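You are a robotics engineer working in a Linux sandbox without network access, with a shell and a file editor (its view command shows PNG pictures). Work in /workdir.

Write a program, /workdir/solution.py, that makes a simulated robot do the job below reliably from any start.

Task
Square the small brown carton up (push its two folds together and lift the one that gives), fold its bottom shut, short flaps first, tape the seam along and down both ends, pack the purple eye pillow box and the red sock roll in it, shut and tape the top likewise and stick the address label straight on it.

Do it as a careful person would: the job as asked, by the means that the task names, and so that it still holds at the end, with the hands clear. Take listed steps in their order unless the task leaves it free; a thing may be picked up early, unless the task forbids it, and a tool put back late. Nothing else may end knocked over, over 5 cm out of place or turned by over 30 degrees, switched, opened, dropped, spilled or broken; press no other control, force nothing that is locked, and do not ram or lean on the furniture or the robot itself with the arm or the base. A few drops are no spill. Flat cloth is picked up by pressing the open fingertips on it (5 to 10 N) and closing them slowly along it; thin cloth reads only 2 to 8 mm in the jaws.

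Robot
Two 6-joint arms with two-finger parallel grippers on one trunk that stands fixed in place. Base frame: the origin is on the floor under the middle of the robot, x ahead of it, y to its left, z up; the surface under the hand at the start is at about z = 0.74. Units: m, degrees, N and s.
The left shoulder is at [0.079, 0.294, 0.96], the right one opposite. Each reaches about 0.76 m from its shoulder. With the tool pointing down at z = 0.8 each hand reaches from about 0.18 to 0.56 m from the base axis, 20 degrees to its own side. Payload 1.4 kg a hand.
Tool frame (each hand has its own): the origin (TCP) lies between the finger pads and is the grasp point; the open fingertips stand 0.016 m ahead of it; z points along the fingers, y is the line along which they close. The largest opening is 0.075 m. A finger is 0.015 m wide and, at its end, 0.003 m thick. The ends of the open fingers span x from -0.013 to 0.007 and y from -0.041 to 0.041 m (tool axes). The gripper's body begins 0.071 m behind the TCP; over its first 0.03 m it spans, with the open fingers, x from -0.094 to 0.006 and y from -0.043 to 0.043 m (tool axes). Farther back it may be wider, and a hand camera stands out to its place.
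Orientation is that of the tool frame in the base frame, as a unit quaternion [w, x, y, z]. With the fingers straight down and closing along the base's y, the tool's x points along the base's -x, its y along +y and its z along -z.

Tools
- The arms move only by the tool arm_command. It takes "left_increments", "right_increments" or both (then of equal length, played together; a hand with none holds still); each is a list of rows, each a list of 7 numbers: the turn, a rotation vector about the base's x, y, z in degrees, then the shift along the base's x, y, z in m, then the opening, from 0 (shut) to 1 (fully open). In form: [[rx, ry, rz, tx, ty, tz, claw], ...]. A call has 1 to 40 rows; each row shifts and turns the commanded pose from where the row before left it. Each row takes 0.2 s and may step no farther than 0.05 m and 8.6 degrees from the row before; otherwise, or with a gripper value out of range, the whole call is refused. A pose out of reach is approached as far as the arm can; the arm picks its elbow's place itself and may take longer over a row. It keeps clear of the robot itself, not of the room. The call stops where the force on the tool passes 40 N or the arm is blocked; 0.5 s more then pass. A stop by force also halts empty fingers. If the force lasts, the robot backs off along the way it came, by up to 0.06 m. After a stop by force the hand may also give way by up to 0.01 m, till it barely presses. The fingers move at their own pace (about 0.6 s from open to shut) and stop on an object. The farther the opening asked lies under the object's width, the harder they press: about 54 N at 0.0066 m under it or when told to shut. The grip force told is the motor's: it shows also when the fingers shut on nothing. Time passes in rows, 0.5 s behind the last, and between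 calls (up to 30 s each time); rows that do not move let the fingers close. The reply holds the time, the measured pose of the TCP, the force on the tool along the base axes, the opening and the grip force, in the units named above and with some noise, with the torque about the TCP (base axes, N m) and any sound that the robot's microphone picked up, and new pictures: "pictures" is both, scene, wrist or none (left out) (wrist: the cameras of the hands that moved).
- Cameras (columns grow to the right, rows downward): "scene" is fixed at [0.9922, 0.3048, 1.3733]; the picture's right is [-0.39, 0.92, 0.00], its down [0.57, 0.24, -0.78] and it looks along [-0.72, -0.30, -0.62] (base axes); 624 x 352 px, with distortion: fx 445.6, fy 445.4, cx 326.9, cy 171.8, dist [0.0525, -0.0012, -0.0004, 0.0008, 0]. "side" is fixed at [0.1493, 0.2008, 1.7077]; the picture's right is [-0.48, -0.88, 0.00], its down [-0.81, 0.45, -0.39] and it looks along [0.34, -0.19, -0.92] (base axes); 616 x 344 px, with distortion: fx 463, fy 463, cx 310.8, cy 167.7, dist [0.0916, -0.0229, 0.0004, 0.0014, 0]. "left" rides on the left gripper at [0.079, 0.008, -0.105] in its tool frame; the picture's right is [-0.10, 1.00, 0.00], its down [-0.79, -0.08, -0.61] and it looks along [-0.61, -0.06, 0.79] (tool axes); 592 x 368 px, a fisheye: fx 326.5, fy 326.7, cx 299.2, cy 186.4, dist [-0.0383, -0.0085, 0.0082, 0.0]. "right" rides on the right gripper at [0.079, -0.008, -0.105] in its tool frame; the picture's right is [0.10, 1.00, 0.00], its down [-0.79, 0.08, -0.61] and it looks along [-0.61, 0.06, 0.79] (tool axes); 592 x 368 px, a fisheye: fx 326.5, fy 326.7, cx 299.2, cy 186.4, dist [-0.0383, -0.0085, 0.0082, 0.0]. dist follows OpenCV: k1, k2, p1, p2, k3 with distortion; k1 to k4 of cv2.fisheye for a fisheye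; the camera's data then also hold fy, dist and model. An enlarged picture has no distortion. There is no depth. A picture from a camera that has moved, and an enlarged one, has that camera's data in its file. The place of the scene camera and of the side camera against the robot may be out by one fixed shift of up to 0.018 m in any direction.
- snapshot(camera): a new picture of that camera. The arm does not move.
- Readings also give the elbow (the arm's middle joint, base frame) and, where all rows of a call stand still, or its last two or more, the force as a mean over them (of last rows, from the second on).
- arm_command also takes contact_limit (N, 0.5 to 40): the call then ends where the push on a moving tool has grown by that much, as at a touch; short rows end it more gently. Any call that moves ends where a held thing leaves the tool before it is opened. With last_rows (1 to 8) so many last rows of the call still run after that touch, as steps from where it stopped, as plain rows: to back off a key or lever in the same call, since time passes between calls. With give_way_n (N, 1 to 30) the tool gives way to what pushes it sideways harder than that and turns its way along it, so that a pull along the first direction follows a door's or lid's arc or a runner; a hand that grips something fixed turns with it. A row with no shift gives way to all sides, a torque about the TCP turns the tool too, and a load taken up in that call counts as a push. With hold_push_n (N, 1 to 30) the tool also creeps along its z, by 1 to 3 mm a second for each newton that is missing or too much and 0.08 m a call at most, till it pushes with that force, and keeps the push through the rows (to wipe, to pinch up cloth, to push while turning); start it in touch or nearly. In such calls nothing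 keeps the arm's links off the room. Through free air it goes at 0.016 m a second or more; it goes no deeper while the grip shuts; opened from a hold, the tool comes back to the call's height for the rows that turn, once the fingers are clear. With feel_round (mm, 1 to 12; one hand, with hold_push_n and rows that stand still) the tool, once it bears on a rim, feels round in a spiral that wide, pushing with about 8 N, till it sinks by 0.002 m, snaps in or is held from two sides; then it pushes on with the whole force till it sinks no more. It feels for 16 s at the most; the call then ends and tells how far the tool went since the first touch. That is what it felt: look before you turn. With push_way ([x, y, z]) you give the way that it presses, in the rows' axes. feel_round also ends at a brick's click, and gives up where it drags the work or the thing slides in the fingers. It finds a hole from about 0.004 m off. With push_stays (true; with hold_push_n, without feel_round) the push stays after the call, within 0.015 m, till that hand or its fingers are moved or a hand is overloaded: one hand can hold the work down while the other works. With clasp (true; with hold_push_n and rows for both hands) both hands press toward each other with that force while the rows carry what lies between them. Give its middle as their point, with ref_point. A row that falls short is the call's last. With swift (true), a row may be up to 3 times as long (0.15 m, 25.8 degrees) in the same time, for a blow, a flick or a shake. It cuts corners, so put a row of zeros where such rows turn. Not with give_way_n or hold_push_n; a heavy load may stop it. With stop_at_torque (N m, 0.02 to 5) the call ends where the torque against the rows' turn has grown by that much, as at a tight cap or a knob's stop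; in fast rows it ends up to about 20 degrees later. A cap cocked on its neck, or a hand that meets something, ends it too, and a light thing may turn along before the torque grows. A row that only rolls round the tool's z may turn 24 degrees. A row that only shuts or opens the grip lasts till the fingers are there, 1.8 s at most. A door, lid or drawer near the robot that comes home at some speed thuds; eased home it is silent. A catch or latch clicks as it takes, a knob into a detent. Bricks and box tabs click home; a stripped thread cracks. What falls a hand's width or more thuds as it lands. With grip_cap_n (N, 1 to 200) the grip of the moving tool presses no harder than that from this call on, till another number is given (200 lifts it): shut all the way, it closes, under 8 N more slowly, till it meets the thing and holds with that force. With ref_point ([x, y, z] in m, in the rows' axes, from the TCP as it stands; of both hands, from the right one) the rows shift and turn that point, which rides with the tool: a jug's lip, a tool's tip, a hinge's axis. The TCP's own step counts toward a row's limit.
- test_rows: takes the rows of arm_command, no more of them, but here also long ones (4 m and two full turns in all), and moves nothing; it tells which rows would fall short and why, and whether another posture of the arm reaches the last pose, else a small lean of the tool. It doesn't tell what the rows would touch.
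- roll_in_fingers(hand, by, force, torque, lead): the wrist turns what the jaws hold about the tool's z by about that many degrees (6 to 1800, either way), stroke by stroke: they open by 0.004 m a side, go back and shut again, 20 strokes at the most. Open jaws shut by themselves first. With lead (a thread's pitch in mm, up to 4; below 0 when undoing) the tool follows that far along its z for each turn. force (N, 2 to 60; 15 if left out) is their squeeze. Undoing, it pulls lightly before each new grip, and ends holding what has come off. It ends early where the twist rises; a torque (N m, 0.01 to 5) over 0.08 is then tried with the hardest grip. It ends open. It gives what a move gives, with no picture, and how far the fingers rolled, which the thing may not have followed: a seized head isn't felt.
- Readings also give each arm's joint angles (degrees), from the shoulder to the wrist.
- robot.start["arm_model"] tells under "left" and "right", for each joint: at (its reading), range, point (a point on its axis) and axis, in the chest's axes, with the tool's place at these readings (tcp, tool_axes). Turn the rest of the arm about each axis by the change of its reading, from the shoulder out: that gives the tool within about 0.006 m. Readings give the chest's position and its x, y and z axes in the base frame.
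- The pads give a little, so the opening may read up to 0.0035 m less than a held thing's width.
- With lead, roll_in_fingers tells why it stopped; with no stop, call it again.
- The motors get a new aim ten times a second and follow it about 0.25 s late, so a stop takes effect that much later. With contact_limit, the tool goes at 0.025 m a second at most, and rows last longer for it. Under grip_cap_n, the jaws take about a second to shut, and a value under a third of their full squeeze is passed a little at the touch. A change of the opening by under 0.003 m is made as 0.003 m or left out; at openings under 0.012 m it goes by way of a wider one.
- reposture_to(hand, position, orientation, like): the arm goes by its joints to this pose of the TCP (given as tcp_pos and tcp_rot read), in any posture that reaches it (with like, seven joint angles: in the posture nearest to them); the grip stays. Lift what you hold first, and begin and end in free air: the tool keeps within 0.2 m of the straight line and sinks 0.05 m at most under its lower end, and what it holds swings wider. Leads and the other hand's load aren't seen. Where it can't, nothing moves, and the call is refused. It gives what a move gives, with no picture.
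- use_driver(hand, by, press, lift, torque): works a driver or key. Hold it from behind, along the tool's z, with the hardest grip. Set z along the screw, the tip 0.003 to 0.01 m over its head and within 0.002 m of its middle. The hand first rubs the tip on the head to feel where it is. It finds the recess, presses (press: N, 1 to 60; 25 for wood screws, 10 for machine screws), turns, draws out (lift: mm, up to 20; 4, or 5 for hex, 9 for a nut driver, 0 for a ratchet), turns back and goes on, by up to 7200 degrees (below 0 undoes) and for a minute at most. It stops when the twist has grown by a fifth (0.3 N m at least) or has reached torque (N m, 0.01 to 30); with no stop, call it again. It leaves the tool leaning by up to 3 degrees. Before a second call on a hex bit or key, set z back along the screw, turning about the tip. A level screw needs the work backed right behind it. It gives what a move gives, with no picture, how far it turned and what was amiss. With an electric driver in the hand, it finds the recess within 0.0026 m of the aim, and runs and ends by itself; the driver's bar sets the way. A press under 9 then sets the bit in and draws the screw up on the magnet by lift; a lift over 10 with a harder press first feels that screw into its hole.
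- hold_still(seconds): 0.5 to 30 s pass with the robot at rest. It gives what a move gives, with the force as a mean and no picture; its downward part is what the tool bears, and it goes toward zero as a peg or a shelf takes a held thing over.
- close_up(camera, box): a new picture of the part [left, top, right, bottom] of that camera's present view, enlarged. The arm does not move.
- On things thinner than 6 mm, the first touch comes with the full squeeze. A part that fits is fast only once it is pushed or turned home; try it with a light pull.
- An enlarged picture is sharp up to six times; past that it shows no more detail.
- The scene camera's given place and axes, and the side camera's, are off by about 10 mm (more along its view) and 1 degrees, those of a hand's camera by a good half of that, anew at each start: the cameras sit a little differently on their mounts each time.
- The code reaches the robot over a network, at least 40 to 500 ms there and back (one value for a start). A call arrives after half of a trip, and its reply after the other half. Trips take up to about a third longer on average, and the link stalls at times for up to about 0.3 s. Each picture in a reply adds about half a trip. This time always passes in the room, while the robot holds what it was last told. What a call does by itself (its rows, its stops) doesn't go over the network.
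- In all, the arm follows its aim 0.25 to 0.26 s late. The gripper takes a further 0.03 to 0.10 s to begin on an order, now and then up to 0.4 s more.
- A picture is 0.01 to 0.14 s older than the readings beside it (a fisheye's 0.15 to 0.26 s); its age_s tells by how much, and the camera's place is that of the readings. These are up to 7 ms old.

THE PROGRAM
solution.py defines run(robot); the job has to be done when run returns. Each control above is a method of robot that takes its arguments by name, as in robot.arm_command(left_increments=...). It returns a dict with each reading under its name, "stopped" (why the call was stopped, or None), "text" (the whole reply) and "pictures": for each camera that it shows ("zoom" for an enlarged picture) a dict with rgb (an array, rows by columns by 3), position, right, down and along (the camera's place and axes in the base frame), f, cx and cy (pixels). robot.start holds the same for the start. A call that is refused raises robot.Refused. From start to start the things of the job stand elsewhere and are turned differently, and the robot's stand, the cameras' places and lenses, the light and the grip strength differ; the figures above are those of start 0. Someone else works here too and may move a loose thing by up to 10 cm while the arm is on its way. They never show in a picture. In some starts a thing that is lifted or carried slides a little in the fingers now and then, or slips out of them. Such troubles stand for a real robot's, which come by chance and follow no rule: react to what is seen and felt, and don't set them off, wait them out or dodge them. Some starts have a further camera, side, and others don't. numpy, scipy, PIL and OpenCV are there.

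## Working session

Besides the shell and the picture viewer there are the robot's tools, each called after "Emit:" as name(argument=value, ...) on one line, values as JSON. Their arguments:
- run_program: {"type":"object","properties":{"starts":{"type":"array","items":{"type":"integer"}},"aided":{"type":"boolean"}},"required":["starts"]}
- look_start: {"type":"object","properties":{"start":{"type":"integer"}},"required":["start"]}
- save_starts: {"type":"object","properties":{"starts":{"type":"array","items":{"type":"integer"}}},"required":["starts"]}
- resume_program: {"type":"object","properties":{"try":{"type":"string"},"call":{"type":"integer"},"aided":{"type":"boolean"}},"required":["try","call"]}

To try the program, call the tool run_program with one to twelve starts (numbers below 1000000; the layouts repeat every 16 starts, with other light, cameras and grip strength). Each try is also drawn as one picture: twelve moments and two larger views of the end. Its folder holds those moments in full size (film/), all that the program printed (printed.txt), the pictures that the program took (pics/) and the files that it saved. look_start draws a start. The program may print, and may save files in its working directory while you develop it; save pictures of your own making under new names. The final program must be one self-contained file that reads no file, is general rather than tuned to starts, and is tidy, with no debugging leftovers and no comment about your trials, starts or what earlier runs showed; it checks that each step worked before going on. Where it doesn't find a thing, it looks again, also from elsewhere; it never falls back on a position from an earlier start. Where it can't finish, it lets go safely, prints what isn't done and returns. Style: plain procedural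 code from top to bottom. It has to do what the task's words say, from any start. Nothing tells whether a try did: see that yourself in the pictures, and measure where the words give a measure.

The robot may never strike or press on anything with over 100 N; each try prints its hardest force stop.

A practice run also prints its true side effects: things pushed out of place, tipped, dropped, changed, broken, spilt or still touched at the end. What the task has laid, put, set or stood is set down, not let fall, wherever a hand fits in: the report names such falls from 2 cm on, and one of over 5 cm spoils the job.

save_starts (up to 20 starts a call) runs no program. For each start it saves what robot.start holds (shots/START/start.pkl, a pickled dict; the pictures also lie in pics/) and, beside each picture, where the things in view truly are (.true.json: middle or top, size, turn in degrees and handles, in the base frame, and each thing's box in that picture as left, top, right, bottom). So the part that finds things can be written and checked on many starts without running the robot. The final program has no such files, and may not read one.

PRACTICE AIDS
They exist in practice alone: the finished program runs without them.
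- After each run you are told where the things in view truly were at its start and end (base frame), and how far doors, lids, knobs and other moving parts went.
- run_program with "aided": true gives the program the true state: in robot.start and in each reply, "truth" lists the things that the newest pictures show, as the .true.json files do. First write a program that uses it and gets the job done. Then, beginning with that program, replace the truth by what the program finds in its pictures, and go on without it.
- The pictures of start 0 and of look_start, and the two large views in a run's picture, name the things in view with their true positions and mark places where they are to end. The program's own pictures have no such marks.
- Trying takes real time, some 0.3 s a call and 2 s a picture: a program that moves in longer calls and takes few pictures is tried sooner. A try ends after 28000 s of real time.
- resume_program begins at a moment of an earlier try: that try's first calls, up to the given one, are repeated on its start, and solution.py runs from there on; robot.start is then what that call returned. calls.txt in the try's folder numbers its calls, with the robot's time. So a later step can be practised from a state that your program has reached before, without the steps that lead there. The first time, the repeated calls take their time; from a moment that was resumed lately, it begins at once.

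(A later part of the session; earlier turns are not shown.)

Emit:
run_program(starts=[32,33,34,35,37,38,39,41,43,44,45,47], aided=true)

```text
start 32: the program ran to its end; ended at 92 s after 42 calls; force stops 0; side effects: none; picture: runs/073_start32/film.png
truly, at the start (base frame, m): small brown carton middle [0.44, 0.015, 0.742], turned -90.0 degrees; purple eye pillow box middle [0.338, 0.28, 0.758], turned -84.0 degrees; small brown carton inside top [0.395, 0.015, 0.818], turned -90.0 degrees; red sock roll middle [0.37, -0.32, 0.76], turned -86.0 degrees; address label middle [0.52, 0.305, 0.815], turned -90.0 degrees; small brown carton back bottom flap middle [0.351, -0.135, 0.751], turned to 0.0 degrees (shut 90.0, open 0.0); small brown carton back wall middle [0.44, -0.135, 0.751], turned to 178.0 degrees (shut 90.0, open 0.0); small brown carton front bottom flap middle [0.351, 0.015, 0.742], turned to 0.0 degrees (shut 90.0, open 0.0); small brown carton left bottom flap middle [0.355, 0.05, 0.748], turned to 0.0 degrees (shut 90.0, open 0.0); small brown carton left wall middle [0.44, 0.05, 0.748], turned to 2.0 degrees (shut 90.0, open 0.0); small brown carton back top flap middle [0.529, -0.135, 0.751], turned to 0.0 degrees (shut 90.0, open 0.0); small brown carton front top flap middle [0.529, 0.015, 0.742], turned to 0.0 degrees (shut 90.0, open 0.0); small brown carton left top flap middle [0.525, 0.05, 0.748], turned to 0.0 degrees (shut 90.0, open 0.0); label feeder middle [0.546, 0.305, 0.777], turned -90.0 degrees; red tape gun middle [0.458, -0.448, 0.769], turned 5.0 degrees; carton leaflet middle [0.724, 0.02, 0.873], turned -90.0 degrees
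truly, at the end (base frame, m): small brown carton middle [0.44, 0.015, 0.742], turned -90.0 degrees; purple eye pillow box middle [0.338, 0.28, 0.758], turned -84.0 degrees; small brown carton inside top [0.395, 0.015, 0.818], turned -90.0 degrees; red sock roll middle [0.37, -0.32, 0.76], turned -86.0 degrees; address label middle [0.52, 0.305, 0.815], turned -90.0 degrees; label feeder middle [0.546, 0.305, 0.777], turned -90.0 degrees; red tape gun middle [0.458, -0.448, 0.769], turned 5.0 degrees; small brown carton left bottom flap middle [0.355, 0.05, 0.748], turned to 0.0 degrees (shut 90.0, open 0.0); small brown carton right bottom flap middle [0.355, -0.17, 0.744], turned to -0.0 degrees (shut 90.0, open 0.0); small brown carton left wall middle [0.44, 0.05, 0.748], turned to 2.0 degrees (shut 90.0, open 0.0); small brown carton right wall middle [0.44, -0.17, 0.744], turned to 2.0 degrees (shut 90.0, open 0.0); small brown carton back bottom flap middle [0.351, -0.135, 0.751], turned to 0.0 degrees (shut 90.0, open 0.0); small brown carton back wall middle [0.44, -0.135, 0.751], turned to 178.0 degrees (shut 90.0, open 0.0); small brown carton right top flap middle [0.525, -0.17, 0.744], turned to -0.0 degrees (shut 90.0, open 0.0); small brown carton left top flap middle [0.525, 0.05, 0.748], turned to 0.0 degrees (shut 90.0, open 0.0); small brown carton front bottom flap middle [0.351, 0.015, 0.742], turned to 0.0 degrees (shut 90.0, open 0.0)
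truly, parts that move: small brown carton back bottom flap turns from 90 (shut) to 0 (open) degrees: 0 at the start, 0 to 0 on the way, 0 at the end; small brown carton back wall turns from 90 (shut) to 0 (open) degrees: 178 at the start, 178 to 178 on the way, 178 at the end; small brown carton front bottom flap turns from 90 (shut) to 0 (open) degrees: 0 at the start, 0 to 0 on the way, 0 at the end; small brown carton left bottom flap turns from 90 (shut) to 0 (open) degrees: 0 at the start, 0 to 0 on the way, 0 at the end; small brown carton left wall turns from 90 (shut) to 0 (open) degrees: 2 at the start, 2 to 2 on the way, 2 at the end; small brown carton back top flap turns from 90 (shut) to 0 (open) degrees: 0 at the start, 0 to 0 on the way, 0 at the end; small brown carton front top flap turns from 90 (shut) to 0 (open) degrees: 0 at the start, 0 to 0 on the way, 0 at the end; small brown carton left top flap turns from 90 (shut) to 0 (open) degrees: 0 at the start, 0 to 0 on the way, 0 at the end

start 33: the program ran to its end; ended at 97 s after 42 calls; force stops 0; side effects: none; picture: runs/073_start33/film.png
truly, at the start (base frame, m): small brown carton middle [0.478, -0.006, 0.742], turned -100.0 degrees; purple eye pillow box middle [0.428, 0.217, 0.758], turned 174.0 degrees; small brown carton inside top [0.434, 0.002, 0.818], turned -100.0 degrees; red sock roll middle [0.425, -0.303, 0.76], turned -84.0 degrees; address label middle [0.576, 0.331, 0.815], turned -94.0 degrees; small brown carton back bottom flap middle [0.364, -0.138, 0.751], turned to 0.0 degrees (shut 90.0, open 0.0); small brown carton right bottom flap middle [0.362, -0.173, 0.744], turned to -0.0 degrees (shut 90.0, open 0.0); small brown carton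 front bottom flap middle [0.391, 0.01, 0.742], turned to 0.0 degrees (shut 90.0, open 0.0); small brown carton back wall middle [0.452, -0.154, 0.751], turned to 178.0 degrees (shut 90.0, open 0.0); small brown carton left bottom flap middle [0.401, 0.043, 0.748], turned to 0.0 degrees (shut 90.0, open 0.0); small brown carton left wall middle [0.484, 0.028, 0.748], turned to 2.0 degrees (shut 90.0, open 0.0); small brown carton back top flap middle [0.539, -0.169, 0.751], turned to 0.0 degrees (shut 90.0, open 0.0); small brown carton front top flap middle [0.566, -0.022, 0.742], turned to 0.0 degrees (shut 90.0, open 0.0); small brown carton left top flap middle [0.568, 0.013, 0.748], turned to 0.0 degrees (shut 90.0, open 0.0); label feeder middle [0.602, 0.329, 0.777], turned -94.0 degrees
truly, at the end (base frame, m): small brown carton middle [0.478, -0.006, 0.742], turned -100.0 degrees; purple eye pillow box middle [0.428, 0.217, 0.758], turned 174.0 degrees; small brown carton inside top [0.434, 0.002, 0.818], turned -100.0 degrees; red sock roll middle [0.425, -0.303, 0.76], turned -84.0 degrees; address label middle [0.576, 0.331, 0.815], turned -94.0 degrees; label feeder middle [0.602, 0.329, 0.777], turned -94.0 degrees; red tape gun middle [0.627, -0.451, 0.769], turned 5.0 degrees; small brown carton right wall middle [0.445, -0.188, 0.744], turned to 2.0 degrees (shut 90.0, open 0.0); small brown carton right top flap middle [0.529, -0.203, 0.744], turned to -0.0 degrees (shut 90.0, open 0.0); small brown carton left bottom flap middle [0.401, 0.043, 0.748], turned to 0.0 degrees (shut 90.0, open 0.0); small brown carton right bottom flap middle [0.362, -0.173, 0.744], turned to -0.0 degrees (shut 90.0, open 0.0); small brown carton back wall middle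 [0.452, -0.154, 0.751], turned to 178.0 degrees (shut 90.0, open 0.0); small brown carton back top flap middle [0.539, -0.169, 0.751], turned to 0.0 degrees (shut 90.0, open 0.0); small brown carton left wall middle [0.484, 0.028, 0.748], turned to 2.0 degrees (shut 90.0, open 0.0); small brown carton front bottom flap middle [0.391, 0.01, 0.742], turned to 0.0 degrees (shut 90.0, open 0.0); small brown carton back bottom flap middle [0.364, -0.138, 0.751], turned to 0.0 degrees (shut 90.0, open 0.0)
truly, parts that move: small brown carton back bottom flap turns from 90 (shut) to 0 (open) degrees: 0 at the start, 0 to 0 on the way, 0 at the end; small brown carton right bottom flap turns from 90 (shut) to 0 (open) degrees: -0 at the start, -0 to -0 on the way, -0 at the end; small brown carton front bottom flap turns from 90 (shut) to 0 (open) degrees: 0 at the start, 0 to 0 on the way, 0 at the end; small brown carton back wall turns from 90 (shut) to 0 (open) degrees: 178 at the start, 178 to 178 on the way, 178 at the end; small brown carton left bottom flap turns from 90 (shut) to 0 (open) degrees: 0 at the start, 0 to 0 on the way, 0 at the end; small brown carton left wall turns from 90 (shut) to 0 (open) degrees: 2 at the start, 2 to 2 on the way, 2 at the end; small brown carton back top flap turns from 90 (shut) to 0 (open) degrees: 0 at the start, 0 to 0 on the way, 0 at the end; small brown carton front top flap turns from 90 (shut) to 0 (open) degrees: 0 at the start, 0 to 0 on the way, 0 at the end

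start 34: the program ran to its end; ended at 91 s after 42 calls; force stops 0; side effects: none; picture: runs/073_start34/film.png
truly, at the start (base frame, m): small brown carton middle [0.379, 0.129, 0.742], turned -89.0 degrees; purple eye pillow box middle [0.356, 0.342, 0.758], turned 92.0 degrees; small brown carton inside top [0.334, 0.128, 0.818], turned -89.0 degrees; red sock roll middle [0.371, -0.178, 0.76], turned -87.0 degrees; address label middle [0.499, 0.44, 0.815], turned -105.0 degrees; small brown carton back bottom flap middle [0.292, -0.022, 0.751], turned to 0.0 degrees (shut 90.0, open 0.0); small brown carton back wall middle [0.381, -0.021, 0.751], turned to 178.0 degrees (shut 90.0, open 0.0); small brown carton left bottom flap middle [0.294, 0.163, 0.748], turned to 0.0 degrees (shut 90.0, open 0.0); small brown carton front bottom flap middle [0.29, 0.128, 0.742], turned to 0.0 degrees (shut 90.0, open 0.0); small brown carton right wall middle [0.381, -0.056, 0.744], turned to 2.0 degrees (shut 90.0, open 0.0); small brown carton left wall middle [0.379, 0.164, 0.748], turned to 2.0 degrees (shut 90.0, open 0.0); label feeder middle [0.525, 0.433, 0.777], turned -105.0 degrees; small brown carton left top flap middle [0.464, 0.165, 0.748], turned to 0.0 degrees (shut 90.0, open 0.0); small brown carton back top flap middle [0.47, -0.02, 0.751], turned to 0.0 degrees (shut 90.0, open 0.0); small brown carton front top flap middle [0.468, 0.13, 0.742], turned to 0.0 degrees (shut 90.0, open 0.0)
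truly, at the end (base frame, m): small brown carton middle [0.379, 0.129, 0.742], turned -89.0 degrees; purple eye pillow box middle [0.356, 0.342, 0.758], turned 92.0 degrees; small brown carton inside top [0.334, 0.128, 0.818], turned -89.0 degrees; red sock roll middle [0.371, -0.178, 0.76], turned -87.0 degrees; address label middle [0.499, 0.44, 0.815], turned -105.0 degrees; label feeder middle [0.525, 0.433, 0.777], turned -105.0 degrees; red tape gun middle [0.567, -0.306, 0.769], turned 6.0 degrees; small brown carton right wall middle [0.381, -0.056, 0.744], turned to 2.0 degrees (shut 90.0, open 0.0); small brown carton right bottom flap middle [0.296, -0.057, 0.744], turned to -0.0 degrees (shut 90.0, open 0.0); small brown carton right top flap middle [0.466, -0.055, 0.744], turned to -0.0 degrees (shut 90.0, open 0.0); small brown carton left wall middle [0.379, 0.164, 0.748], turned to 2.0 degrees (shut 90.0, open 0.0); small brown carton back wall middle [0.381, -0.021, 0.751], turned to 178.0 degrees (shut 90.0, open 0.0); small brown carton left top flap middle [0.464, 0.165, 0.748], turned to 0.0 degrees (shut 90.0, open 0.0); small brown carton back bottom flap middle [0.292, -0.022, 0.751], turned to 0.0 degrees (shut 90.0, open 0.0); small brown carton back top flap middle [0.47, -0.02, 0.751], turned to 0.0 degrees (shut 90.0, open 0.0); small brown carton left bottom flap middle [0.294, 0.163, 0.748], turned to 0.0 degrees (shut 90.0, open 0.0)
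truly, parts that move: small brown carton back bottom flap turns from 90 (shut) to 0 (open) degrees: 0 at the start, 0 to 0 on the way, 0 at the end; small brown carton back wall turns from 90 (shut) to 0 (open) degrees: 178 at the start, 178 to 178 on the way, 178 at the end; small brown carton left bottom flap turns from 90 (shut) to 0 (open) degrees: 0 at the start, 0 to 0 on the way, 0 at the end; small brown carton front bottom flap turns from 90 (shut) to 0 (open) degrees: 0 at the start, 0 to 0 on the way, 0 at the end; small brown carton right wall turns from 90 (shut) to 0 (open) degrees: 2 at the start, 2 to 2 on the way, 2 at the end; small brown carton left wall turns from 90 (shut) to 0 (open) degrees: 2 at the start, 2 to 2 on the way, 2 at the end; small brown carton left top flap turns from 90 (shut) to 0 (open) degrees: 0 at the start, 0 to 0 on the way, 0 at the end; small brown carton back top flap turns from 90 (shut) to 0 (open) degrees: 0 at the start, 0 to 0 on the way, 0 at the end

start 35: the program ran to its end; ended at 108 s after 43 calls; force stops 0; side effects: none; picture: runs/073_start35/film.png
truly, at the start (base frame, m): purple eye pillow box middle [0.367, 0.347, 0.758], turned -47.0 degrees; small brown carton inside top [0.387, 0.155, 0.818], turned -114.0 degrees; red sock roll middle [0.464, -0.202, 0.76], turned -94.0 degrees; address label middle [0.542, 0.448, 0.815], turned -113.0 degrees; small brown carton back bottom flap middle [0.285, 0.036, 0.751], turned to 0.0 degrees (shut 90.0, open 0.0); small brown carton back wall middle [0.367, 0.0, 0.751], turned to 178.0 degrees (shut 90.0, open 0.0); small brown carton left bottom flap middle [0.364, 0.203, 0.748], turned to 0.0 degrees (shut 90.0, open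 0.0); small brown carton front bottom flap middle [0.346, 0.173, 0.742], turned to 0.0 degrees (shut 90.0, open 0.0); small brown carton back top flap middle [0.448, -0.036, 0.751], turned to 0.0 degrees (shut 90.0, open 0.0); small brown carton left wall middle [0.442, 0.169, 0.748], turned to 2.0 degrees (shut 90.0, open 0.0); small brown carton left top flap middle [0.519, 0.134, 0.748], turned to 0.0 degrees (shut 90.0, open 0.0); small brown carton front top flap middle [0.509, 0.101, 0.742], turned to 0.0 degrees (shut 90.0, open 0.0); label feeder middle [0.566, 0.438, 0.777], turned -113.0 degrees
truly, at the end (base frame, m): small brown carton middle [0.428, 0.137, 0.742], turned -114.0 degrees; purple eye pillow box middle [0.367, 0.347, 0.758], turned -47.0 degrees; small brown carton inside top [0.387, 0.155, 0.818], turned -114.0 degrees; red sock roll middle [0.464, -0.202, 0.76], turned -94.0 degrees; address label middle [0.542, 0.448, 0.815], turned -113.0 degrees; red tape gun middle [0.494, -0.374, 0.769], turned 5.0 degrees; label feeder middle [0.566, 0.438, 0.777], turned -113.0 degrees; small brown carton left bottom flap middle [0.364, 0.203, 0.748], turned to 0.0 degrees (shut 90.0, open 0.0); small brown carton left wall middle [0.442, 0.169, 0.748], turned to 2.0 degrees (shut 90.0, open 0.0); small brown carton front bottom flap middle [0.346, 0.173, 0.742], turned to 0.0 degrees (shut 90.0, open 0.0); small brown carton right top flap middle [0.43, -0.067, 0.744], turned to -0.0 degrees (shut 90.0, open 0.0); small brown carton back top flap middle [0.448, -0.036, 0.751], turned to 0.0 degrees (shut 90.0, open 0.0); small brown carton right wall middle [0.352, -0.033, 0.744], turned to 2.0 degrees (shut 90.0, open 0.0); small brown carton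 left top flap middle [0.519, 0.134, 0.748], turned to 0.0 degrees (shut 90.0, open 0.0); small brown carton back wall middle [0.367, 0.0, 0.751], turned to 178.0 degrees (shut 90.0, open 0.0); small brown carton front top flap middle [0.509, 0.101, 0.742], turned to 0.0 degrees (shut 90.0, open 0.0)
truly, parts that move: small brown carton back bottom flap turns from 90 (shut) to 0 (open) degrees: 0 at the start, 0 to 0 on the way, 0 at the end; small brown carton back wall turns from 90 (shut) to 0 (open) degrees: 178 at the start, 178 to 178 on the way, 178 at the end; small brown carton left bottom flap turns from 90 (shut) to 0 (open) degrees: 0 at the start, 0 to 0 on the way, 0 at the end; small brown carton front bottom flap turns from 90 (shut) to 0 (open) degrees: 0 at the start, 0 to 0 on the way, 0 at the end; small brown carton back top flap turns from 90 (shut) to 0 (open) degrees: 0 at the start, 0 to 0 on the way, 0 at the end; small brown carton left wall turns from 90 (shut) to 0 (open) degrees: 2 at the start, 2 to 2 on the way, 2 at the end; small brown carton left top flap turns from 90 (shut) to 0 (open) degrees: 0 at the start, 0 to 0 on the way, 0 at the end; small brown carton front top flap turns from 90 (shut) to 0 (open) degrees: 0 at the start, 0 to 0 on the way, 0 at the end

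start 37: the program ran to its end; ended at 93 s after 43 calls; force stops 0; side effects: none; picture: runs/073_start37/film.png
truly, at the start (base frame, m): purple eye pillow box middle [0.43, 0.283, 0.758], turned -180.0 degrees; small brown carton inside top [0.442, 0.085, 0.818], turned -99.0 degrees; red sock roll middle [0.439, -0.249, 0.76], turned -108.0 degrees; address label middle [0.526, 0.343, 0.815], turned -80.0 degrees; small brown carton back bottom flap middle [0.375, -0.057, 0.751], turned to 0.0 degrees (shut 90.0, open 0.0); small brown carton back wall middle [0.463, -0.07, 0.751], turned to 178.0 degrees (shut 90.0, open 0.0); small brown carton right wall middle [0.458, -0.105, 0.744], turned to 2.0 degrees (shut 90.0, open 0.0); small brown carton left bottom flap middle [0.407, 0.126, 0.748], turned to 0.0 degrees (shut 90.0, open 0.0); small brown carton front bottom flap middle [0.398, 0.091, 0.742], turned to 0.0 degrees (shut 90.0, open 0.0); label feeder middle [0.552, 0.348, 0.777], turned -80.0 degrees; small brown carton left wall middle [0.491, 0.112, 0.748], turned to 2.0 degrees (shut 90.0, open 0.0); small brown carton back top flap middle [0.551, -0.084, 0.751], turned to 0.0 degrees (shut 90.0, open 0.0); small brown carton left top flap middle [0.575, 0.099, 0.748], turned to 0.0 degrees (shut 90.0, open 0.0); small brown carton front top flap middle [0.574, 0.064, 0.742], turned to 0.0 degrees (shut 90.0, open 0.0)
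truly, at the end (base frame, m): small brown carton middle [0.486, 0.078, 0.742], turned -99.0 degrees; purple eye pillow box middle [0.43, 0.283, 0.758], turned -180.0 degrees; small brown carton inside top [0.442, 0.085, 0.818], turned -99.0 degrees; red sock roll middle [0.439, -0.249, 0.76], turned -108.0 degrees; address label middle [0.526, 0.343, 0.815], turned -80.0 degrees; label feeder middle [0.552, 0.348, 0.777], turned -80.0 degrees; red tape gun middle [0.625, -0.429, 0.769], turned 8.0 degrees; small brown carton right wall middle [0.458, -0.105, 0.744], turned to 2.0 degrees (shut 90.0, open 0.0); small brown carton right top flap middle [0.542, -0.118, 0.744], turned to -0.0 degrees (shut 90.0, open 0.0); small brown carton right bottom flap middle [0.374, -0.092, 0.744], turned to -0.0 degrees (shut 90.0, open 0.0); small brown carton left bottom flap middle [0.407, 0.126, 0.748], turned to 0.0 degrees (shut 90.0, open 0.0); small brown carton left wall middle [0.491, 0.112, 0.748], turned to 2.0 degrees (shut 90.0, open 0.0); small brown carton back wall middle [0.463, -0.07, 0.751], turned to 178.0 degrees (shut 90.0, open 0.0); small brown carton back top flap middle [0.551, -0.084, 0.751], turned to 0.0 degrees (shut 90.0, open 0.0); small brown carton back bottom flap middle [0.375, -0.057, 0.751], turned to 0.0 degrees (shut 90.0, open 0.0); small brown carton left top flap middle [0.575, 0.099, 0.748], turned to 0.0 degrees (shut 90.0, open 0.0)
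truly, parts that move: small brown carton back bottom flap turns from 90 (shut) to 0 (open) degrees: 0 at the start, 0 to 0 on the way, 0 at the end; small brown carton back wall turns from 90 (shut) to 0 (open) degrees: 178 at the start, 178 to 178 on the way, 178 at the end; small brown carton right wall turns from 90 (shut) to 0 (open) degrees: 2 at the start, 2 to 2 on the way, 2 at the end; small brown carton left bottom flap turns from 90 (shut) to 0 (open) degrees: 0 at the start, 0 to 0 on the way, 0 at the end; small brown carton front bottom flap turns from 90 (shut) to 0 (open) degrees: 0 at the start, 0 to 0 on the way, 0 at the end; small brown carton left wall turns from 90 (shut) to 0 (open) degrees: 2 at the start, 2 to 2 on the way, 2 at the end; small brown carton back top flap turns from 90 (shut) to 0 (open) degrees: 0 at the start, 0 to 0 on the way, 0 at the end; small brown carton left top flap turns from 90 (shut) to 0 (open) degrees: 0 at the start, 0 to 0 on the way, 0 at the end

start 38: the program ran to its end; ended at 96 s after 43 calls; force stops 0; side effects: none; picture: runs/073_start38/film.png
truly, at the start (base frame, m): small brown carton middle [0.44, 0.065, 0.742], turned -90.0 degrees; purple eye pillow box middle [0.333, 0.355, 0.758], turned 143.0 degrees; small brown carton inside top [0.395, 0.065, 0.818], turned -90.0 degrees; red sock roll middle [0.353, -0.266, 0.76], turned -105.0 degrees; address label middle [0.52, 0.355, 0.815], turned -90.0 degrees; small brown carton back bottom flap middle [0.351, -0.085, 0.751], turned to 0.0 degrees (shut 90.0, open 0.0); small brown carton front bottom flap middle [0.351, 0.065, 0.742], turned to 0.0 degrees (shut 90.0, open 0.0); small brown carton left bottom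 flap middle [0.355, 0.1, 0.748], turned to 0.0 degrees (shut 90.0, open 0.0); small brown carton back wall middle [0.44, -0.085, 0.751], turned to 178.0 degrees (shut 90.0, open 0.0); small brown carton left wall middle [0.44, 0.1, 0.748], turned to 2.0 degrees (shut 90.0, open 0.0); label feeder middle [0.546, 0.355, 0.777], turned -90.0 degrees; small brown carton back top flap middle [0.529, -0.085, 0.751], turned to 0.0 degrees (shut 90.0, open 0.0); small brown carton front top flap middle [0.529, 0.065, 0.742], turned to 0.0 degrees (shut 90.0, open 0.0); small brown carton left top flap middle [0.525, 0.1, 0.748], turned to 0.0 degrees (shut 90.0, open 0.0)
truly, at the end (base frame, m): small brown carton middle [0.44, 0.065, 0.742], turned -90.0 degrees; purple eye pillow box middle [0.333, 0.355, 0.758], turned 143.0 degrees; small brown carton inside top [0.395, 0.065, 0.818], turned -90.0 degrees; red sock roll middle [0.353, -0.266, 0.76], turned -105.0 degrees; address label middle [0.52, 0.355, 0.815], turned -90.0 degrees; red tape gun middle [0.458, -0.398, 0.769], turned 5.0 degrees; label feeder middle [0.546, 0.355, 0.777], turned -90.0 degrees; small brown carton right wall middle [0.44, -0.12, 0.744], turned to 2.0 degrees (shut 90.0, open 0.0); small brown carton right bottom flap middle [0.355, -0.12, 0.744], turned to -0.0 degrees (shut 90.0, open 0.0); small brown carton left wall middle [0.44, 0.1, 0.748], turned to 2.0 degrees (shut 90.0, open 0.0); small brown carton left bottom flap middle [0.355, 0.1, 0.748], turned to 0.0 degrees (shut 90.0, open 0.0); small brown carton right top flap middle [0.525, -0.12, 0.744], turned to -0.0 degrees (shut 90.0, open 0.0); small brown carton back wall middle [0.44, -0.085, 0.751], turned to 178.0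 degrees (shut 90.0, open 0.0); small brown carton back bottom flap middle [0.351, -0.085, 0.751], turned to 0.0 degrees (shut 90.0, open 0.0); small brown carton left top flap middle [0.525, 0.1, 0.748], turned to 0.0 degrees (shut 90.0, open 0.0); small brown carton front bottom flap middle [0.351, 0.065, 0.742], turned to 0.0 degrees (shut 90.0, open 0.0)
truly, parts that move: small brown carton back bottom flap turns from 90 (shut) to 0 (open) degrees: 0 at the start, 0 to 0 on the way, 0 at the end; small brown carton front bottom flap turns from 90 (shut) to 0 (open) degrees: 0 at the start, 0 to 0 on the way, 0 at the end; small brown carton left bottom flap turns from 90 (shut) to 0 (open) degrees: 0 at the start, 0 to 0 on the way, 0 at the end; small brown carton back wall turns from 90 (shut) to 0 (open) degrees: 178 at the start, 178 to 178 on the way, 178 at the end; small brown carton left wall turns from 90 (shut) to 0 (open) degrees: 2 at the start, 2 to 2 on the way, 2 at the end; small brown carton back top flap turns from 90 (shut) to 0 (open) degrees: 0 at the start, 0 to 0 on the way, 0 at the end; small brown carton front top flap turns from 90 (shut) to 0 (open) degrees: 0 at the start, 0 to 0 on the way, 0 at the end; small brown carton left top flap turns from 90 (shut) to 0 (open) degrees: 0 at the start, 0 to 0 on the way, 0 at the end

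start 39: the program ran to its end; ended at 106 s after 43 calls; force stops 0; side effects: none; picture: runs/073_start39/film.png
truly, at the start (base frame, m): purple eye pillow box middle [0.538, 0.475, 0.758], turned 68.0 degrees; small brown carton inside top [0.507, 0.189, 0.818], turned -109.0 degrees; red sock roll middle [0.504, -0.163, 0.76], turned -109.0 degrees; address label middle [0.682, 0.474, 0.815], turned -86.0 degrees; small brown carton right bottom flap middle [0.408, 0.028, 0.744], turned to -0.0 degrees (shut 90.0, open 0.0); small brown carton back bottom flap middle [0.415, 0.062, 0.751], turned to 0.0 degrees (shut 90.0, open 0.0); small brown carton right wall middle [0.488, 0.0, 0.744], turned to 2.0 degrees (shut 90.0, open 0.0); small brown carton back wall middle [0.499, 0.033, 0.751], turned to 178.0 degrees (shut 90.0, open 0.0); small brown carton right top flap middle [0.568, -0.028, 0.744], turned to -0.0 degrees (shut 90.0, open 0.0); small brown carton front bottom flap middle [0.465, 0.204, 0.742], turned to 0.0 degrees (shut 90.0, open 0.0); small brown carton back top flap middle [0.583, 0.004, 0.751], turned to 0.0 degrees (shut 90.0, open 0.0); small brown carton left bottom flap middle [0.48, 0.236, 0.748], turned to 0.0 degrees (shut 90.0, open 0.0); small brown carton left wall middle [0.56, 0.208, 0.748], turned to 2.0 degrees (shut 90.0, open 0.0)
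truly, at the end (base frame, m): small brown carton middle [0.549, 0.175, 0.742], turned -109.0 degrees; purple eye pillow box middle [0.538, 0.475, 0.758], turned 68.0 degrees; small brown carton inside top [0.507, 0.189, 0.818], turned -109.0 degrees; red sock roll middle [0.504, -0.163, 0.76], turned -109.0 degrees; address label middle [0.682, 0.474, 0.815], turned -86.0 degrees; small brown carton left bottom flap middle [0.48, 0.236, 0.748], turned to 0.0 degrees (shut 90.0, open 0.0); red tape gun middle [0.592, -0.334, 0.769], turned 6.0 degrees; small brown carton front bottom flap middle [0.465, 0.204, 0.742], turned to 0.0 degrees (shut 90.0, open 0.0); small brown carton left wall middle [0.56, 0.208, 0.748], turned to 2.0 degrees (shut 90.0, open 0.0); label feeder middle [0.708, 0.476, 0.777], turned -86.0 degrees; small brown carton right top flap middle [0.568, -0.028, 0.744], turned to -0.0 degrees (shut 90.0, open 0.0); small brown carton right wall middle [0.488, 0.0, 0.744], turned to 2.0 degrees (shut 90.0, open 0.0); small brown carton left top flap middle [0.641, 0.18, 0.748], turned to 0.0 degrees (shut 90.0, open 0.0); small brown carton right bottom flap middle [0.408, 0.028, 0.744], turned to -0.0 degrees (shut 90.0, open 0.0); small brown carton back top flap middle [0.583, 0.004, 0.751], turned to 0.0 degrees (shut 90.0, open 0.0); small brown carton back wall middle [0.499, 0.033, 0.751], turned to 178.0 degrees (shut 90.0, open 0.0)
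truly, parts that move: small brown carton right bottom flap turns from 90 (shut) to 0 (open) degrees: -0 at the start, -0 to -0 on the way, -0 at the end; small brown carton back bottom flap turns from 90 (shut) to 0 (open) degrees: 0 at the start, 0 to 0 on the way, 0 at the end; small brown carton right wall turns from 90 (shut) to 0 (open) degrees: 2 at the start, 2 to 2 on the way, 2 at the end; small brown carton back wall turns from 90 (shut) to 0 (open) degrees: 178 at the start, 178 to 178 on the way, 178 at the end; small brown carton right top flap turns from 90 (shut) to 0 (open) degrees: -0 at the start, -0 to -0 on the way, -0 at the end; small brown carton front bottom flap turns from 90 (shut) to 0 (open) degrees: 0 at the start, 0 to 0 on the way, 0 at the end; small brown carton back top flap turns from 90 (shut) to 0 (open) degrees: 0 at the start, 0 to 0 on the way, 0 at the end; small brown carton left bottom flap turns from 90 (shut) to 0 (open) degrees: 0 at the start, 0 to 0 on the way, 0 at the end

start 41: the program ran to its end; ended at 91 s after 42 calls; force stops 0; side effects: none; picture: runs/073_start41/film.png
truly, at the start (base frame, m): small brown carton middle [0.366, 0.178, 0.742], turned -90.0 degrees; purple eye pillow box middle [0.371, 0.389, 0.758], turned 14.0 degrees; small brown carton inside top [0.322, 0.178, 0.818], turned -90.0 degrees; red sock roll middle [0.389, -0.138, 0.76], turned -99.0 degrees; address label middle [0.502, 0.436, 0.815], turned -90.0 degrees; small brown carton back bottom flap middle [0.277, 0.028, 0.751], turned to 0.0 degrees (shut 90.0, open 0.0); small brown carton back wall middle [0.366, 0.028, 0.751], turned to 178.0 degrees (shut 90.0, open 0.0); small brown carton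 front bottom flap middle [0.277, 0.178, 0.742], turned to 0.0 degrees (shut 90.0, open 0.0); small brown carton back top flap middle [0.454, 0.028, 0.751], turned to 0.0 degrees (shut 90.0, open 0.0); small brown carton left bottom flap middle [0.281, 0.213, 0.748], turned to 0.0 degrees (shut 90.0, open 0.0); small brown carton left wall middle [0.366, 0.213, 0.748], turned to 2.0 degrees (shut 90.0, open 0.0); small brown carton front top flap middle [0.455, 0.178, 0.742], turned to 0.0 degrees (shut 90.0, open 0.0); small brown carton left top flap middle [0.451, 0.213, 0.748], turned to 0.0 degrees (shut 90.0, open 0.0); label feeder middle [0.528, 0.436, 0.777], turned -90.0 degrees; red tape gun middle [0.483, -0.312, 0.769], turned 26.0 degrees
truly, at the end (base frame, m): small brown carton middle [0.366, 0.178, 0.742], turned -90.0 degrees; purple eye pillow box middle [0.371, 0.389, 0.758], turned 14.0 degrees; small brown carton inside top [0.322, 0.178, 0.818], turned -90.0 degrees; red sock roll middle [0.389, -0.138, 0.76], turned -99.0 degrees; address label middle [0.502, 0.436, 0.815], turned -90.0 degrees; label feeder middle [0.528, 0.436, 0.777], turned -90.0 degrees; red tape gun middle [0.483, -0.312, 0.769], turned 26.0 degrees; small brown carton left wall middle [0.366, 0.213, 0.748], turned to 2.0 degrees (shut 90.0, open 0.0); small brown carton left top flap middle [0.451, 0.213, 0.748], turned to 0.0 degrees (shut 90.0, open 0.0); small brown carton left bottom flap middle [0.281, 0.213, 0.748], turned to 0.0 degrees (shut 90.0, open 0.0); small brown carton front top flap middle [0.455, 0.178, 0.742], turned to 0.0 degrees (shut 90.0, open 0.0); small brown carton right wall middle [0.366, -0.007, 0.744], turned to 2.0 degrees (shut 90.0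, open 0.0); small brown carton front bottom flap middle [0.277, 0.178, 0.742], turned to 0.0 degrees (shut 90.0, open 0.0); small brown carton right top flap middle [0.45, -0.007, 0.744], turned to -0.0 degrees (shut 90.0, open 0.0); small brown carton right bottom flap middle [0.281, -0.007, 0.744], turned to -0.0 degrees (shut 90.0, open 0.0); small brown carton back wall middle [0.366, 0.028, 0.751], turned to 178.0 degrees (shut 90.0, open 0.0)
truly, parts that move: small brown carton back bottom flap turns from 90 (shut) to 0 (open) degrees: 0 at the start, 0 to 0 on the way, 0 at the end; small brown carton back wall turns from 90 (shut) to 0 (open) degrees: 178 at the start, 178 to 178 on the way, 178 at the end; small brown carton front bottom flap turns from 90 (shut) to 0 (open) degrees: 0 at the start, 0 to 0 on the way, 0 at the end; small brown carton back top flap turns from 90 (shut) to 0 (open) degrees: 0 at the start, 0 to 0 on the way, 0 at the end; small brown carton left bottom flap turns from 90 (shut) to 0 (open) degrees: 0 at the start, 0 to 0 on the way, 0 at the end; small brown carton left wall turns from 90 (shut) to 0 (open) degrees: 2 at the start, 2 to 2 on the way, 2 at the end; small brown carton front top flap turns from 90 (shut) to 0 (open) degrees: 0 at the start, 0 to 0 on the way, 0 at the end; small brown carton left top flap turns from 90 (shut) to 0 (open) degrees: 0 at the start, 0 to 0 on the way, 0 at the end

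start 43: the program ran to its end; ended at 99 s after 43 calls; force stops 0; side effects: none; picture: runs/073_start43/film.png
truly, at the start (base frame, m): small brown carton middle [0.469, 0.031, 0.742], turned -94.0 degrees; purple eye pillow box middle [0.387, 0.293, 0.758], turned 25.0 degrees; small brown carton inside top [0.425, 0.034, 0.818], turned -94.0 degrees; red sock roll middle [0.403, -0.262, 0.76], turned -85.0 degrees; address label middle [0.517, 0.366, 0.815], turned -100.0 degrees; small brown carton back bottom flap middle [0.369, -0.112, 0.751], turned to 0.0 degrees (shut 90.0, open 0.0); small brown carton back wall middle [0.458, -0.118, 0.751], turned to 178.0 degrees (shut 90.0, open 0.0); small brown carton front bottom flap middle [0.38, 0.038, 0.742], turned to 0.0 degrees (shut 90.0, open 0.0); small brown carton left bottom flap middle [0.387, 0.072, 0.748], turned to 0.0 degrees (shut 90.0, open 0.0); label feeder middle [0.543, 0.361, 0.777], turned -100.0 degrees; small brown carton left wall middle [0.472, 0.066, 0.748], turned to 2.0 degrees (shut 90.0, open 0.0); small brown carton back top flap middle [0.546, -0.125, 0.751], turned to 0.0 degrees (shut 90.0, open 0.0); small brown carton front top flap middle [0.558, 0.024, 0.742], turned to 0.0 degrees (shut 90.0, open 0.0); small brown carton left top flap middle [0.556, 0.06, 0.748], turned to 0.0 degrees (shut 90.0, open 0.0)
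truly, at the end (base frame, m): small brown carton middle [0.469, 0.031, 0.742], turned -94.0 degrees; purple eye pillow box middle [0.387, 0.293, 0.758], turned 25.0 degrees; small brown carton inside top [0.425, 0.034, 0.818], turned -94.0 degrees; red sock roll middle [0.403, -0.262, 0.76], turned -85.0 degrees; address label middle [0.517, 0.366, 0.815], turned -100.0 degrees; label feeder middle [0.543, 0.361, 0.777], turned -100.0 degrees; red tape gun middle [0.619, -0.405, 0.769], turned -7.0 degrees; small brown carton right wall middle [0.455, -0.154, 0.744], turned to 2.0 degrees (shut 90.0, open 0.0); small brown carton right bottom flap middle [0.37, -0.147, 0.744], turned to -0.0 degrees (shut 90.0, open 0.0); small brown carton right top flap middle [0.54, -0.16, 0.744], turned to -0.0 degrees (shut 90.0, open 0.0); small brown carton back wall middle [0.458, -0.118, 0.751], turned to 178.0 degrees (shut 90.0, open 0.0); small brown carton back bottom flap middle [0.369, -0.112, 0.751], turned to 0.0 degrees (shut 90.0, open 0.0); small brown carton back top flap middle [0.546, -0.125, 0.751], turned to 0.0 degrees (shut 90.0, open 0.0); small brown carton left bottom flap middle [0.387, 0.072, 0.748], turned to 0.0 degrees (shut 90.0, open 0.0); small brown carton left wall middle [0.472, 0.066, 0.748], turned to 2.0 degrees (shut 90.0, open 0.0); small brown carton left top flap middle [0.556, 0.06, 0.748], turned to 0.0 degrees (shut 90.0, open 0.0)
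truly, parts that move: small brown carton back bottom flap turns from 90 (shut) to 0 (open) degrees: 0 at the start, 0 to 0 on the way, 0 at the end; small brown carton back wall turns from 90 (shut) to 0 (open) degrees: 178 at the start, 178 to 178 on the way, 178 at the end; small brown carton front bottom flap turns from 90 (shut) to 0 (open) degrees: 0 at the start, 0 to 0 on the way, 0 at the end; small brown carton left bottom flap turns from 90 (shut) to 0 (open) degrees: 0 at the start, 0 to 0 on the way, 0 at the end; small brown carton left wall turns from 90 (shut) to 0 (open) degrees: 2 at the start, 2 to 2 on the way, 2 at the end; small brown carton back top flap turns from 90 (shut) to 0 (open) degrees: 0 at the start, 0 to 0 on the way, 0 at the end; small brown carton front top flap turns from 90 (shut) to 0 (open) degrees: 0 at the start, 0 to 0 on the way, 0 at the end; small brown carton left top flap turns from 90 (shut) to 0 (open) degrees: 0 at the start, 0 to 0 on the way, 0 at the end

start 44: the program ran to its end; ended at 95 s after 43 calls; force stops 0; side effects: none; picture: runs/073_start44/film.png
truly, at the start (base frame, m): small brown carton middle [0.474, 0.125, 0.742], turned -69.0 degrees; purple eye pillow box middle [0.522, 0.315, 0.758], turned 91.0 degrees; small brown carton inside top [0.432, 0.109, 0.818], turned -69.0 degrees; red sock roll middle [0.377, -0.159, 0.76], turned 64.0 degrees; address label middle [0.598, 0.485, 0.815], turned -102.0 degrees; small brown carton back bottom flap middle [0.444, -0.047, 0.751], turned to 0.0 degrees (shut 90.0, open 0.0); small brown carton left bottom flap middle [0.382, 0.128, 0.748], turned to 0.0 degrees (shut 90.0, open 0.0); small brown carton left wall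 middle [0.462, 0.158, 0.748], turned to 2.0 degrees (shut 90.0, open 0.0); small brown carton front bottom flap middle [0.391, 0.094, 0.742], turned to 0.0 degrees (shut 90.0, open 0.0); small brown carton left top flap middle [0.541, 0.188, 0.748], turned to 0.0 degrees (shut 90.0, open 0.0); small brown carton back wall middle [0.527, -0.015, 0.751], turned to 178.0 degrees (shut 90.0, open 0.0); small brown carton front top flap middle [0.557, 0.156, 0.742], turned to 0.0 degrees (shut 90.0, open 0.0); label feeder middle [0.623, 0.48, 0.777], turned -102.0 degrees; red tape gun middle [0.503, -0.293, 0.769], turned 1.0 degrees; small brown carton back top flap middle [0.61, 0.016, 0.751], turned to 0.0 degrees (shut 90.0, open 0.0)
truly, at the end (base frame, m): small brown carton middle [0.474, 0.125, 0.742], turned -69.0 degrees; purple eye pillow box middle [0.522, 0.315, 0.758], turned 91.0 degrees; small brown carton inside top [0.432, 0.109, 0.818], turned -69.0 degrees; red sock roll middle [0.377, -0.159, 0.76], turned 64.0 degrees; address label middle [0.598, 0.485, 0.815], turned -102.0 degrees; red tape gun middle [0.503, -0.293, 0.769], turned 1.0 degrees; label feeder middle [0.623, 0.48, 0.777], turned -102.0 degrees; small brown carton back bottom flap middle [0.444, -0.047, 0.751], turned to 0.0 degrees (shut 90.0, open 0.0); small brown carton left top flap middle [0.541, 0.188, 0.748], turned to 0.0 degrees (shut 90.0, open 0.0); small brown carton left wall middle [0.462, 0.158, 0.748], turned to 2.0 degrees (shut 90.0, open 0.0); small brown carton front top flap middle [0.557, 0.156, 0.742], turned to 0.0 degrees (shut 90.0, open 0.0); small brown carton back wall middle [0.527, -0.015, 0.751], turned to 178.0 degrees (shut 90.0, open 0.0);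 small brown carton left bottom flap middle [0.382, 0.128, 0.748], turned to 0.0 degrees (shut 90.0, open 0.0); small brown carton front bottom flap middle [0.391, 0.094, 0.742], turned to 0.0 degrees (shut 90.0, open 0.0); small brown carton back top flap middle [0.61, 0.016, 0.751], turned to 0.0 degrees (shut 90.0, open 0.0)
truly, parts that move: small brown carton back bottom flap turns from 90 (shut) to 0 (open) degrees: 0 at the start, 0 to 0 on the way, 0 at the end; small brown carton left bottom flap turns from 90 (shut) to 0 (open) degrees: 0 at the start, 0 to 0 on the way, 0 at the end; small brown carton left wall turns from 90 (shut) to 0 (open) degrees: 2 at the start, 2 to 2 on the way, 2 at the end; small brown carton front bottom flap turns from 90 (shut) to 0 (open) degrees: 0 at the start, 0 to 0 on the way, 0 at the end; small brown carton left top flap turns from 90 (shut) to 0 (open) degrees: 0 at the start, 0 to 0 on the way, 0 at the end; small brown carton back wall turns from 90 (shut) to 0 (open) degrees: 178 at the start, 178 to 178 on the way, 178 at the end; small brown carton front top flap turns from 90 (shut) to 0 (open) degrees: 0 at the start, 0 to 0 on the way, 0 at the end; small brown carton back top flap turns from 90 (shut) to 0 (open) degrees: 0 at the start, 0 to 0 on the way, 0 at the end

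start 45: the program ran to its end; ended at 87 s after 43 calls; force stops 0; side effects: none; picture: runs/073_start45/film.png
truly, at the start (base frame, m): small brown carton middle [0.394, 0.036, 0.742], turned -70.0 degrees; purple eye pillow box middle [0.306, 0.255, 0.758], turned 169.0 degrees; small brown carton inside top [0.352, 0.02, 0.818], turned -70.0 degrees; red sock roll middle [0.455, -0.309, 0.76], turned -52.0 degrees; address label middle [0.481, 0.314, 0.815], turned -119.0 degrees; small brown carton back bottom flap middle [0.363, -0.136, 0.751], turned to 0.0 degrees (shut 90.0, open 0.0); small brown carton front bottom flap middle [0.311, 0.005, 0.742], turned to 0.0 degrees (shut 90.0, open 0.0); small brown carton back wall middle [0.446, -0.105, 0.751], turned to 178.0 degrees (shut 90.0, open 0.0); small brown carton left bottom flap middle [0.302, 0.039, 0.748], turned to 0.0 degrees (shut 90.0, open 0.0); label feeder middle [0.504, 0.301, 0.777], turned -119.0 degrees; small brown carton left wall middle [0.382, 0.069, 0.748], turned to 2.0 degrees (shut 90.0, open 0.0); small brown carton left top flap middle [0.462, 0.098, 0.748], turned to 0.0 degrees (shut 90.0, open 0.0); small brown carton back top flap middle [0.529, -0.074, 0.751], turned to 0.0 degrees (shut 90.0, open 0.0); small brown carton front top flap middle [0.477, 0.067, 0.742], turned to 0.0 degrees (shut 90.0, open 0.0)
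truly, at the end (base frame, m): small brown carton middle [0.394, 0.036, 0.742], turned -70.0 degrees; purple eye pillow box middle [0.306, 0.255, 0.758], turned 169.0 degrees; small brown carton inside top [0.352, 0.02, 0.818], turned -70.0 degrees; red sock roll middle [0.455, -0.309, 0.76], turned -52.0 degrees; address label middle [0.481, 0.314, 0.815], turned -119.0 degrees; label feeder middle [0.504, 0.301, 0.777], turned -119.0 degrees; red tape gun middle [0.549, -0.457, 0.769], turned 5.0 degrees; small brown carton left top flap middle [0.462, 0.098, 0.748], turned to 0.0 degrees (shut 90.0, open 0.0); small brown carton right bottom flap middle [0.379, -0.167, 0.744], turned to -0.0 degrees (shut 90.0, open 0.0); small brown carton left wall middle [0.382, 0.069, 0.748], turned to 2.0 degrees (shut 90.0, open 0.0); small brown carton front top flap middle [0.477, 0.067, 0.742], turned to 0.0 degrees (shut 90.0, open 0.0); small brown carton right wall middle [0.458, -0.138, 0.744], turned to 2.0 degrees (shut 90.0, open 0.0); small brown carton back bottom flap middle [0.363, -0.136, 0.751], turned to 0.0 degrees (shut 90.0, open 0.0); small brown carton left bottom flap middle [0.302, 0.039, 0.748], turned to 0.0 degrees (shut 90.0, open 0.0); small brown carton back wall middle [0.446, -0.105, 0.751], turned to 178.0 degrees (shut 90.0, open 0.0); small brown carton right top flap middle [0.538, -0.108, 0.744], turned to -0.0 degrees (shut 90.0, open 0.0)
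truly, parts that move: small brown carton back bottom flap turns from 90 (shut) to 0 (open) degrees: 0 at the start, 0 to 0 on the way, 0 at the end; small brown carton front bottom flap turns from 90 (shut) to 0 (open) degrees: 0 at the start, 0 to 0 on the way, 0 at the end; small brown carton back wall turns from 90 (shut) to 0 (open) degrees: 178 at the start, 178 to 178 on the way, 178 at the end; small brown carton left bottom flap turns from 90 (shut) to 0 (open) degrees: 0 at the start, 0 to 0 on the way, 0 at the end; small brown carton left wall turns from 90 (shut) to 0 (open) degrees: 2 at the start, 2 to 2 on the way, 2 at the end; small brown carton left top flap turns from 90 (shut) to 0 (open) degrees: 0 at the start, 0 to 0 on the way, 0 at the end; small brown carton back top flap turns from 90 (shut) to 0 (open) degrees: 0 at the start, 0 to 0 on the way, 0 at the end; small brown carton front top flap turns from 90 (shut) to 0 (open) degrees: 0 at the start, 0 to 0 on the way, 0 at the end

start 47: the program ran to its end; ended at 100 s after 43 calls; force stops 0; side effects: none; picture: runs/073_start47/film.png
truly, at the start (base frame, m): small brown carton middle [0.319, 0.038, 0.742], turned -80.0 degrees; purple eye pillow box middle [0.306, 0.277, 0.758], turned 47.0 degrees; small brown carton inside top [0.275, 0.03, 0.818], turned -80.0 degrees; red sock roll middle [0.427, -0.248, 0.76], turned -85.0 degrees; address label middle [0.463, 0.344, 0.815], turned -108.0 degrees; small brown carton back bottom flap middle [0.258, -0.126, 0.751], turned to 0.0 degrees (shut 90.0, open 0.0); small brown carton front bottom flap middle [0.231, 0.022, 0.742], turned to 0.0 degrees (shut 90.0, open 0.0); small brown carton back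 wall middle [0.345, -0.11, 0.751], turned to 178.0 degrees (shut 90.0, open 0.0); small brown carton left bottom flap middle [0.229, 0.057, 0.748], turned to 0.0 degrees (shut 90.0, open 0.0); small brown carton left wall middle [0.312, 0.072, 0.748], turned to 2.0 degrees (shut 90.0, open 0.0); small brown carton left top flap middle [0.396, 0.088, 0.748], turned to 0.0 degrees (shut 90.0, open 0.0); small brown carton back top flap middle [0.433, -0.094, 0.751], turned to 0.0 degrees (shut 90.0, open 0.0); small brown carton front top flap middle [0.406, 0.054, 0.742], turned to 0.0 degrees (shut 90.0, open 0.0); label feeder middle [0.488, 0.336, 0.777], turned -108.0 degrees; carton leaflet middle [0.662, -0.049, 0.873], turned -90.0 degrees
truly, at the end (base frame, m): small brown carton middle [0.319, 0.038, 0.742], turned -80.0 degrees; purple eye pillow box middle [0.306, 0.277, 0.758], turned 47.0 degrees; small brown carton inside top [0.275, 0.03, 0.818], turned -80.0 degrees; red sock roll middle [0.427, -0.248, 0.76], turned -85.0 degrees; address label middle [0.463, 0.344, 0.815], turned -108.0 degrees; label feeder middle [0.488, 0.336, 0.777], turned -108.0 degrees; red tape gun middle [0.455, -0.426, 0.769], turned 13.0 degrees; small brown carton right bottom flap middle [0.268, -0.159, 0.744], turned to -0.0 degrees (shut 90.0, open 0.0); small brown carton right wall middle [0.352, -0.144, 0.744], turned to 2.0 degrees (shut 90.0, open 0.0); small brown carton left top flap middle [0.396, 0.088, 0.748], turned to 0.0 degrees (shut 90.0, open 0.0); small brown carton back bottom flap middle [0.258, -0.126, 0.751], turned to 0.0 degrees (shut 90.0, open 0.0); small brown carton back wall middle [0.345, -0.11, 0.751], turned to 178.0 degrees (shut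 90.0, open 0.0); small brown carton left wall middle [0.312, 0.072, 0.748], turned to 2.0 degrees (shut 90.0, open 0.0); small brown carton right top flap middle [0.435, -0.129, 0.744], turned to -0.0 degrees (shut 90.0, open 0.0); small brown carton back top flap middle [0.433, -0.094, 0.751], turned to 0.0 degrees (shut 90.0, open 0.0); small brown carton front top flap middle [0.406, 0.054, 0.742], turned to 0.0 degrees (shut 90.0, open 0.0)
truly, parts that move: small brown carton back bottom flap turns from 90 (shut) to 0 (open) degrees: 0 at the start, 0 to 0 on the way, 0 at the end; small brown carton front bottom flap turns from 90 (shut) to 0 (open) degrees: 0 at the start, 0 to 0 on the way, 0 at the end; small brown carton back wall turns from 90 (shut) to 0 (open) degrees: 178 at the start, 178 to 178 on the way, 178 at the end; small brown carton left bottom flap turns from 90 (shut) to 0 (open) degrees: 0 at the start, 0 to 0 on the way, 0 at the end; small brown carton left wall turns from 90 (shut) to 0 (open) degrees: 2 at the start, 2 to 2 on the way, 2 at the end; small brown carton left top flap turns from 90 (shut) to 0 (open) degrees: 0 at the start, 0 to 0 on the way, 0 at the end; small brown carton back top flap turns from 90 (shut) to 0 (open) degrees: 0 at the start, 0 to 0 on the way, 0 at the end; small brown carton front top flap turns from 90 (shut) to 0 (open) degrees: 0 at the start, 0 to 0 on the way, 0 at the end
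```

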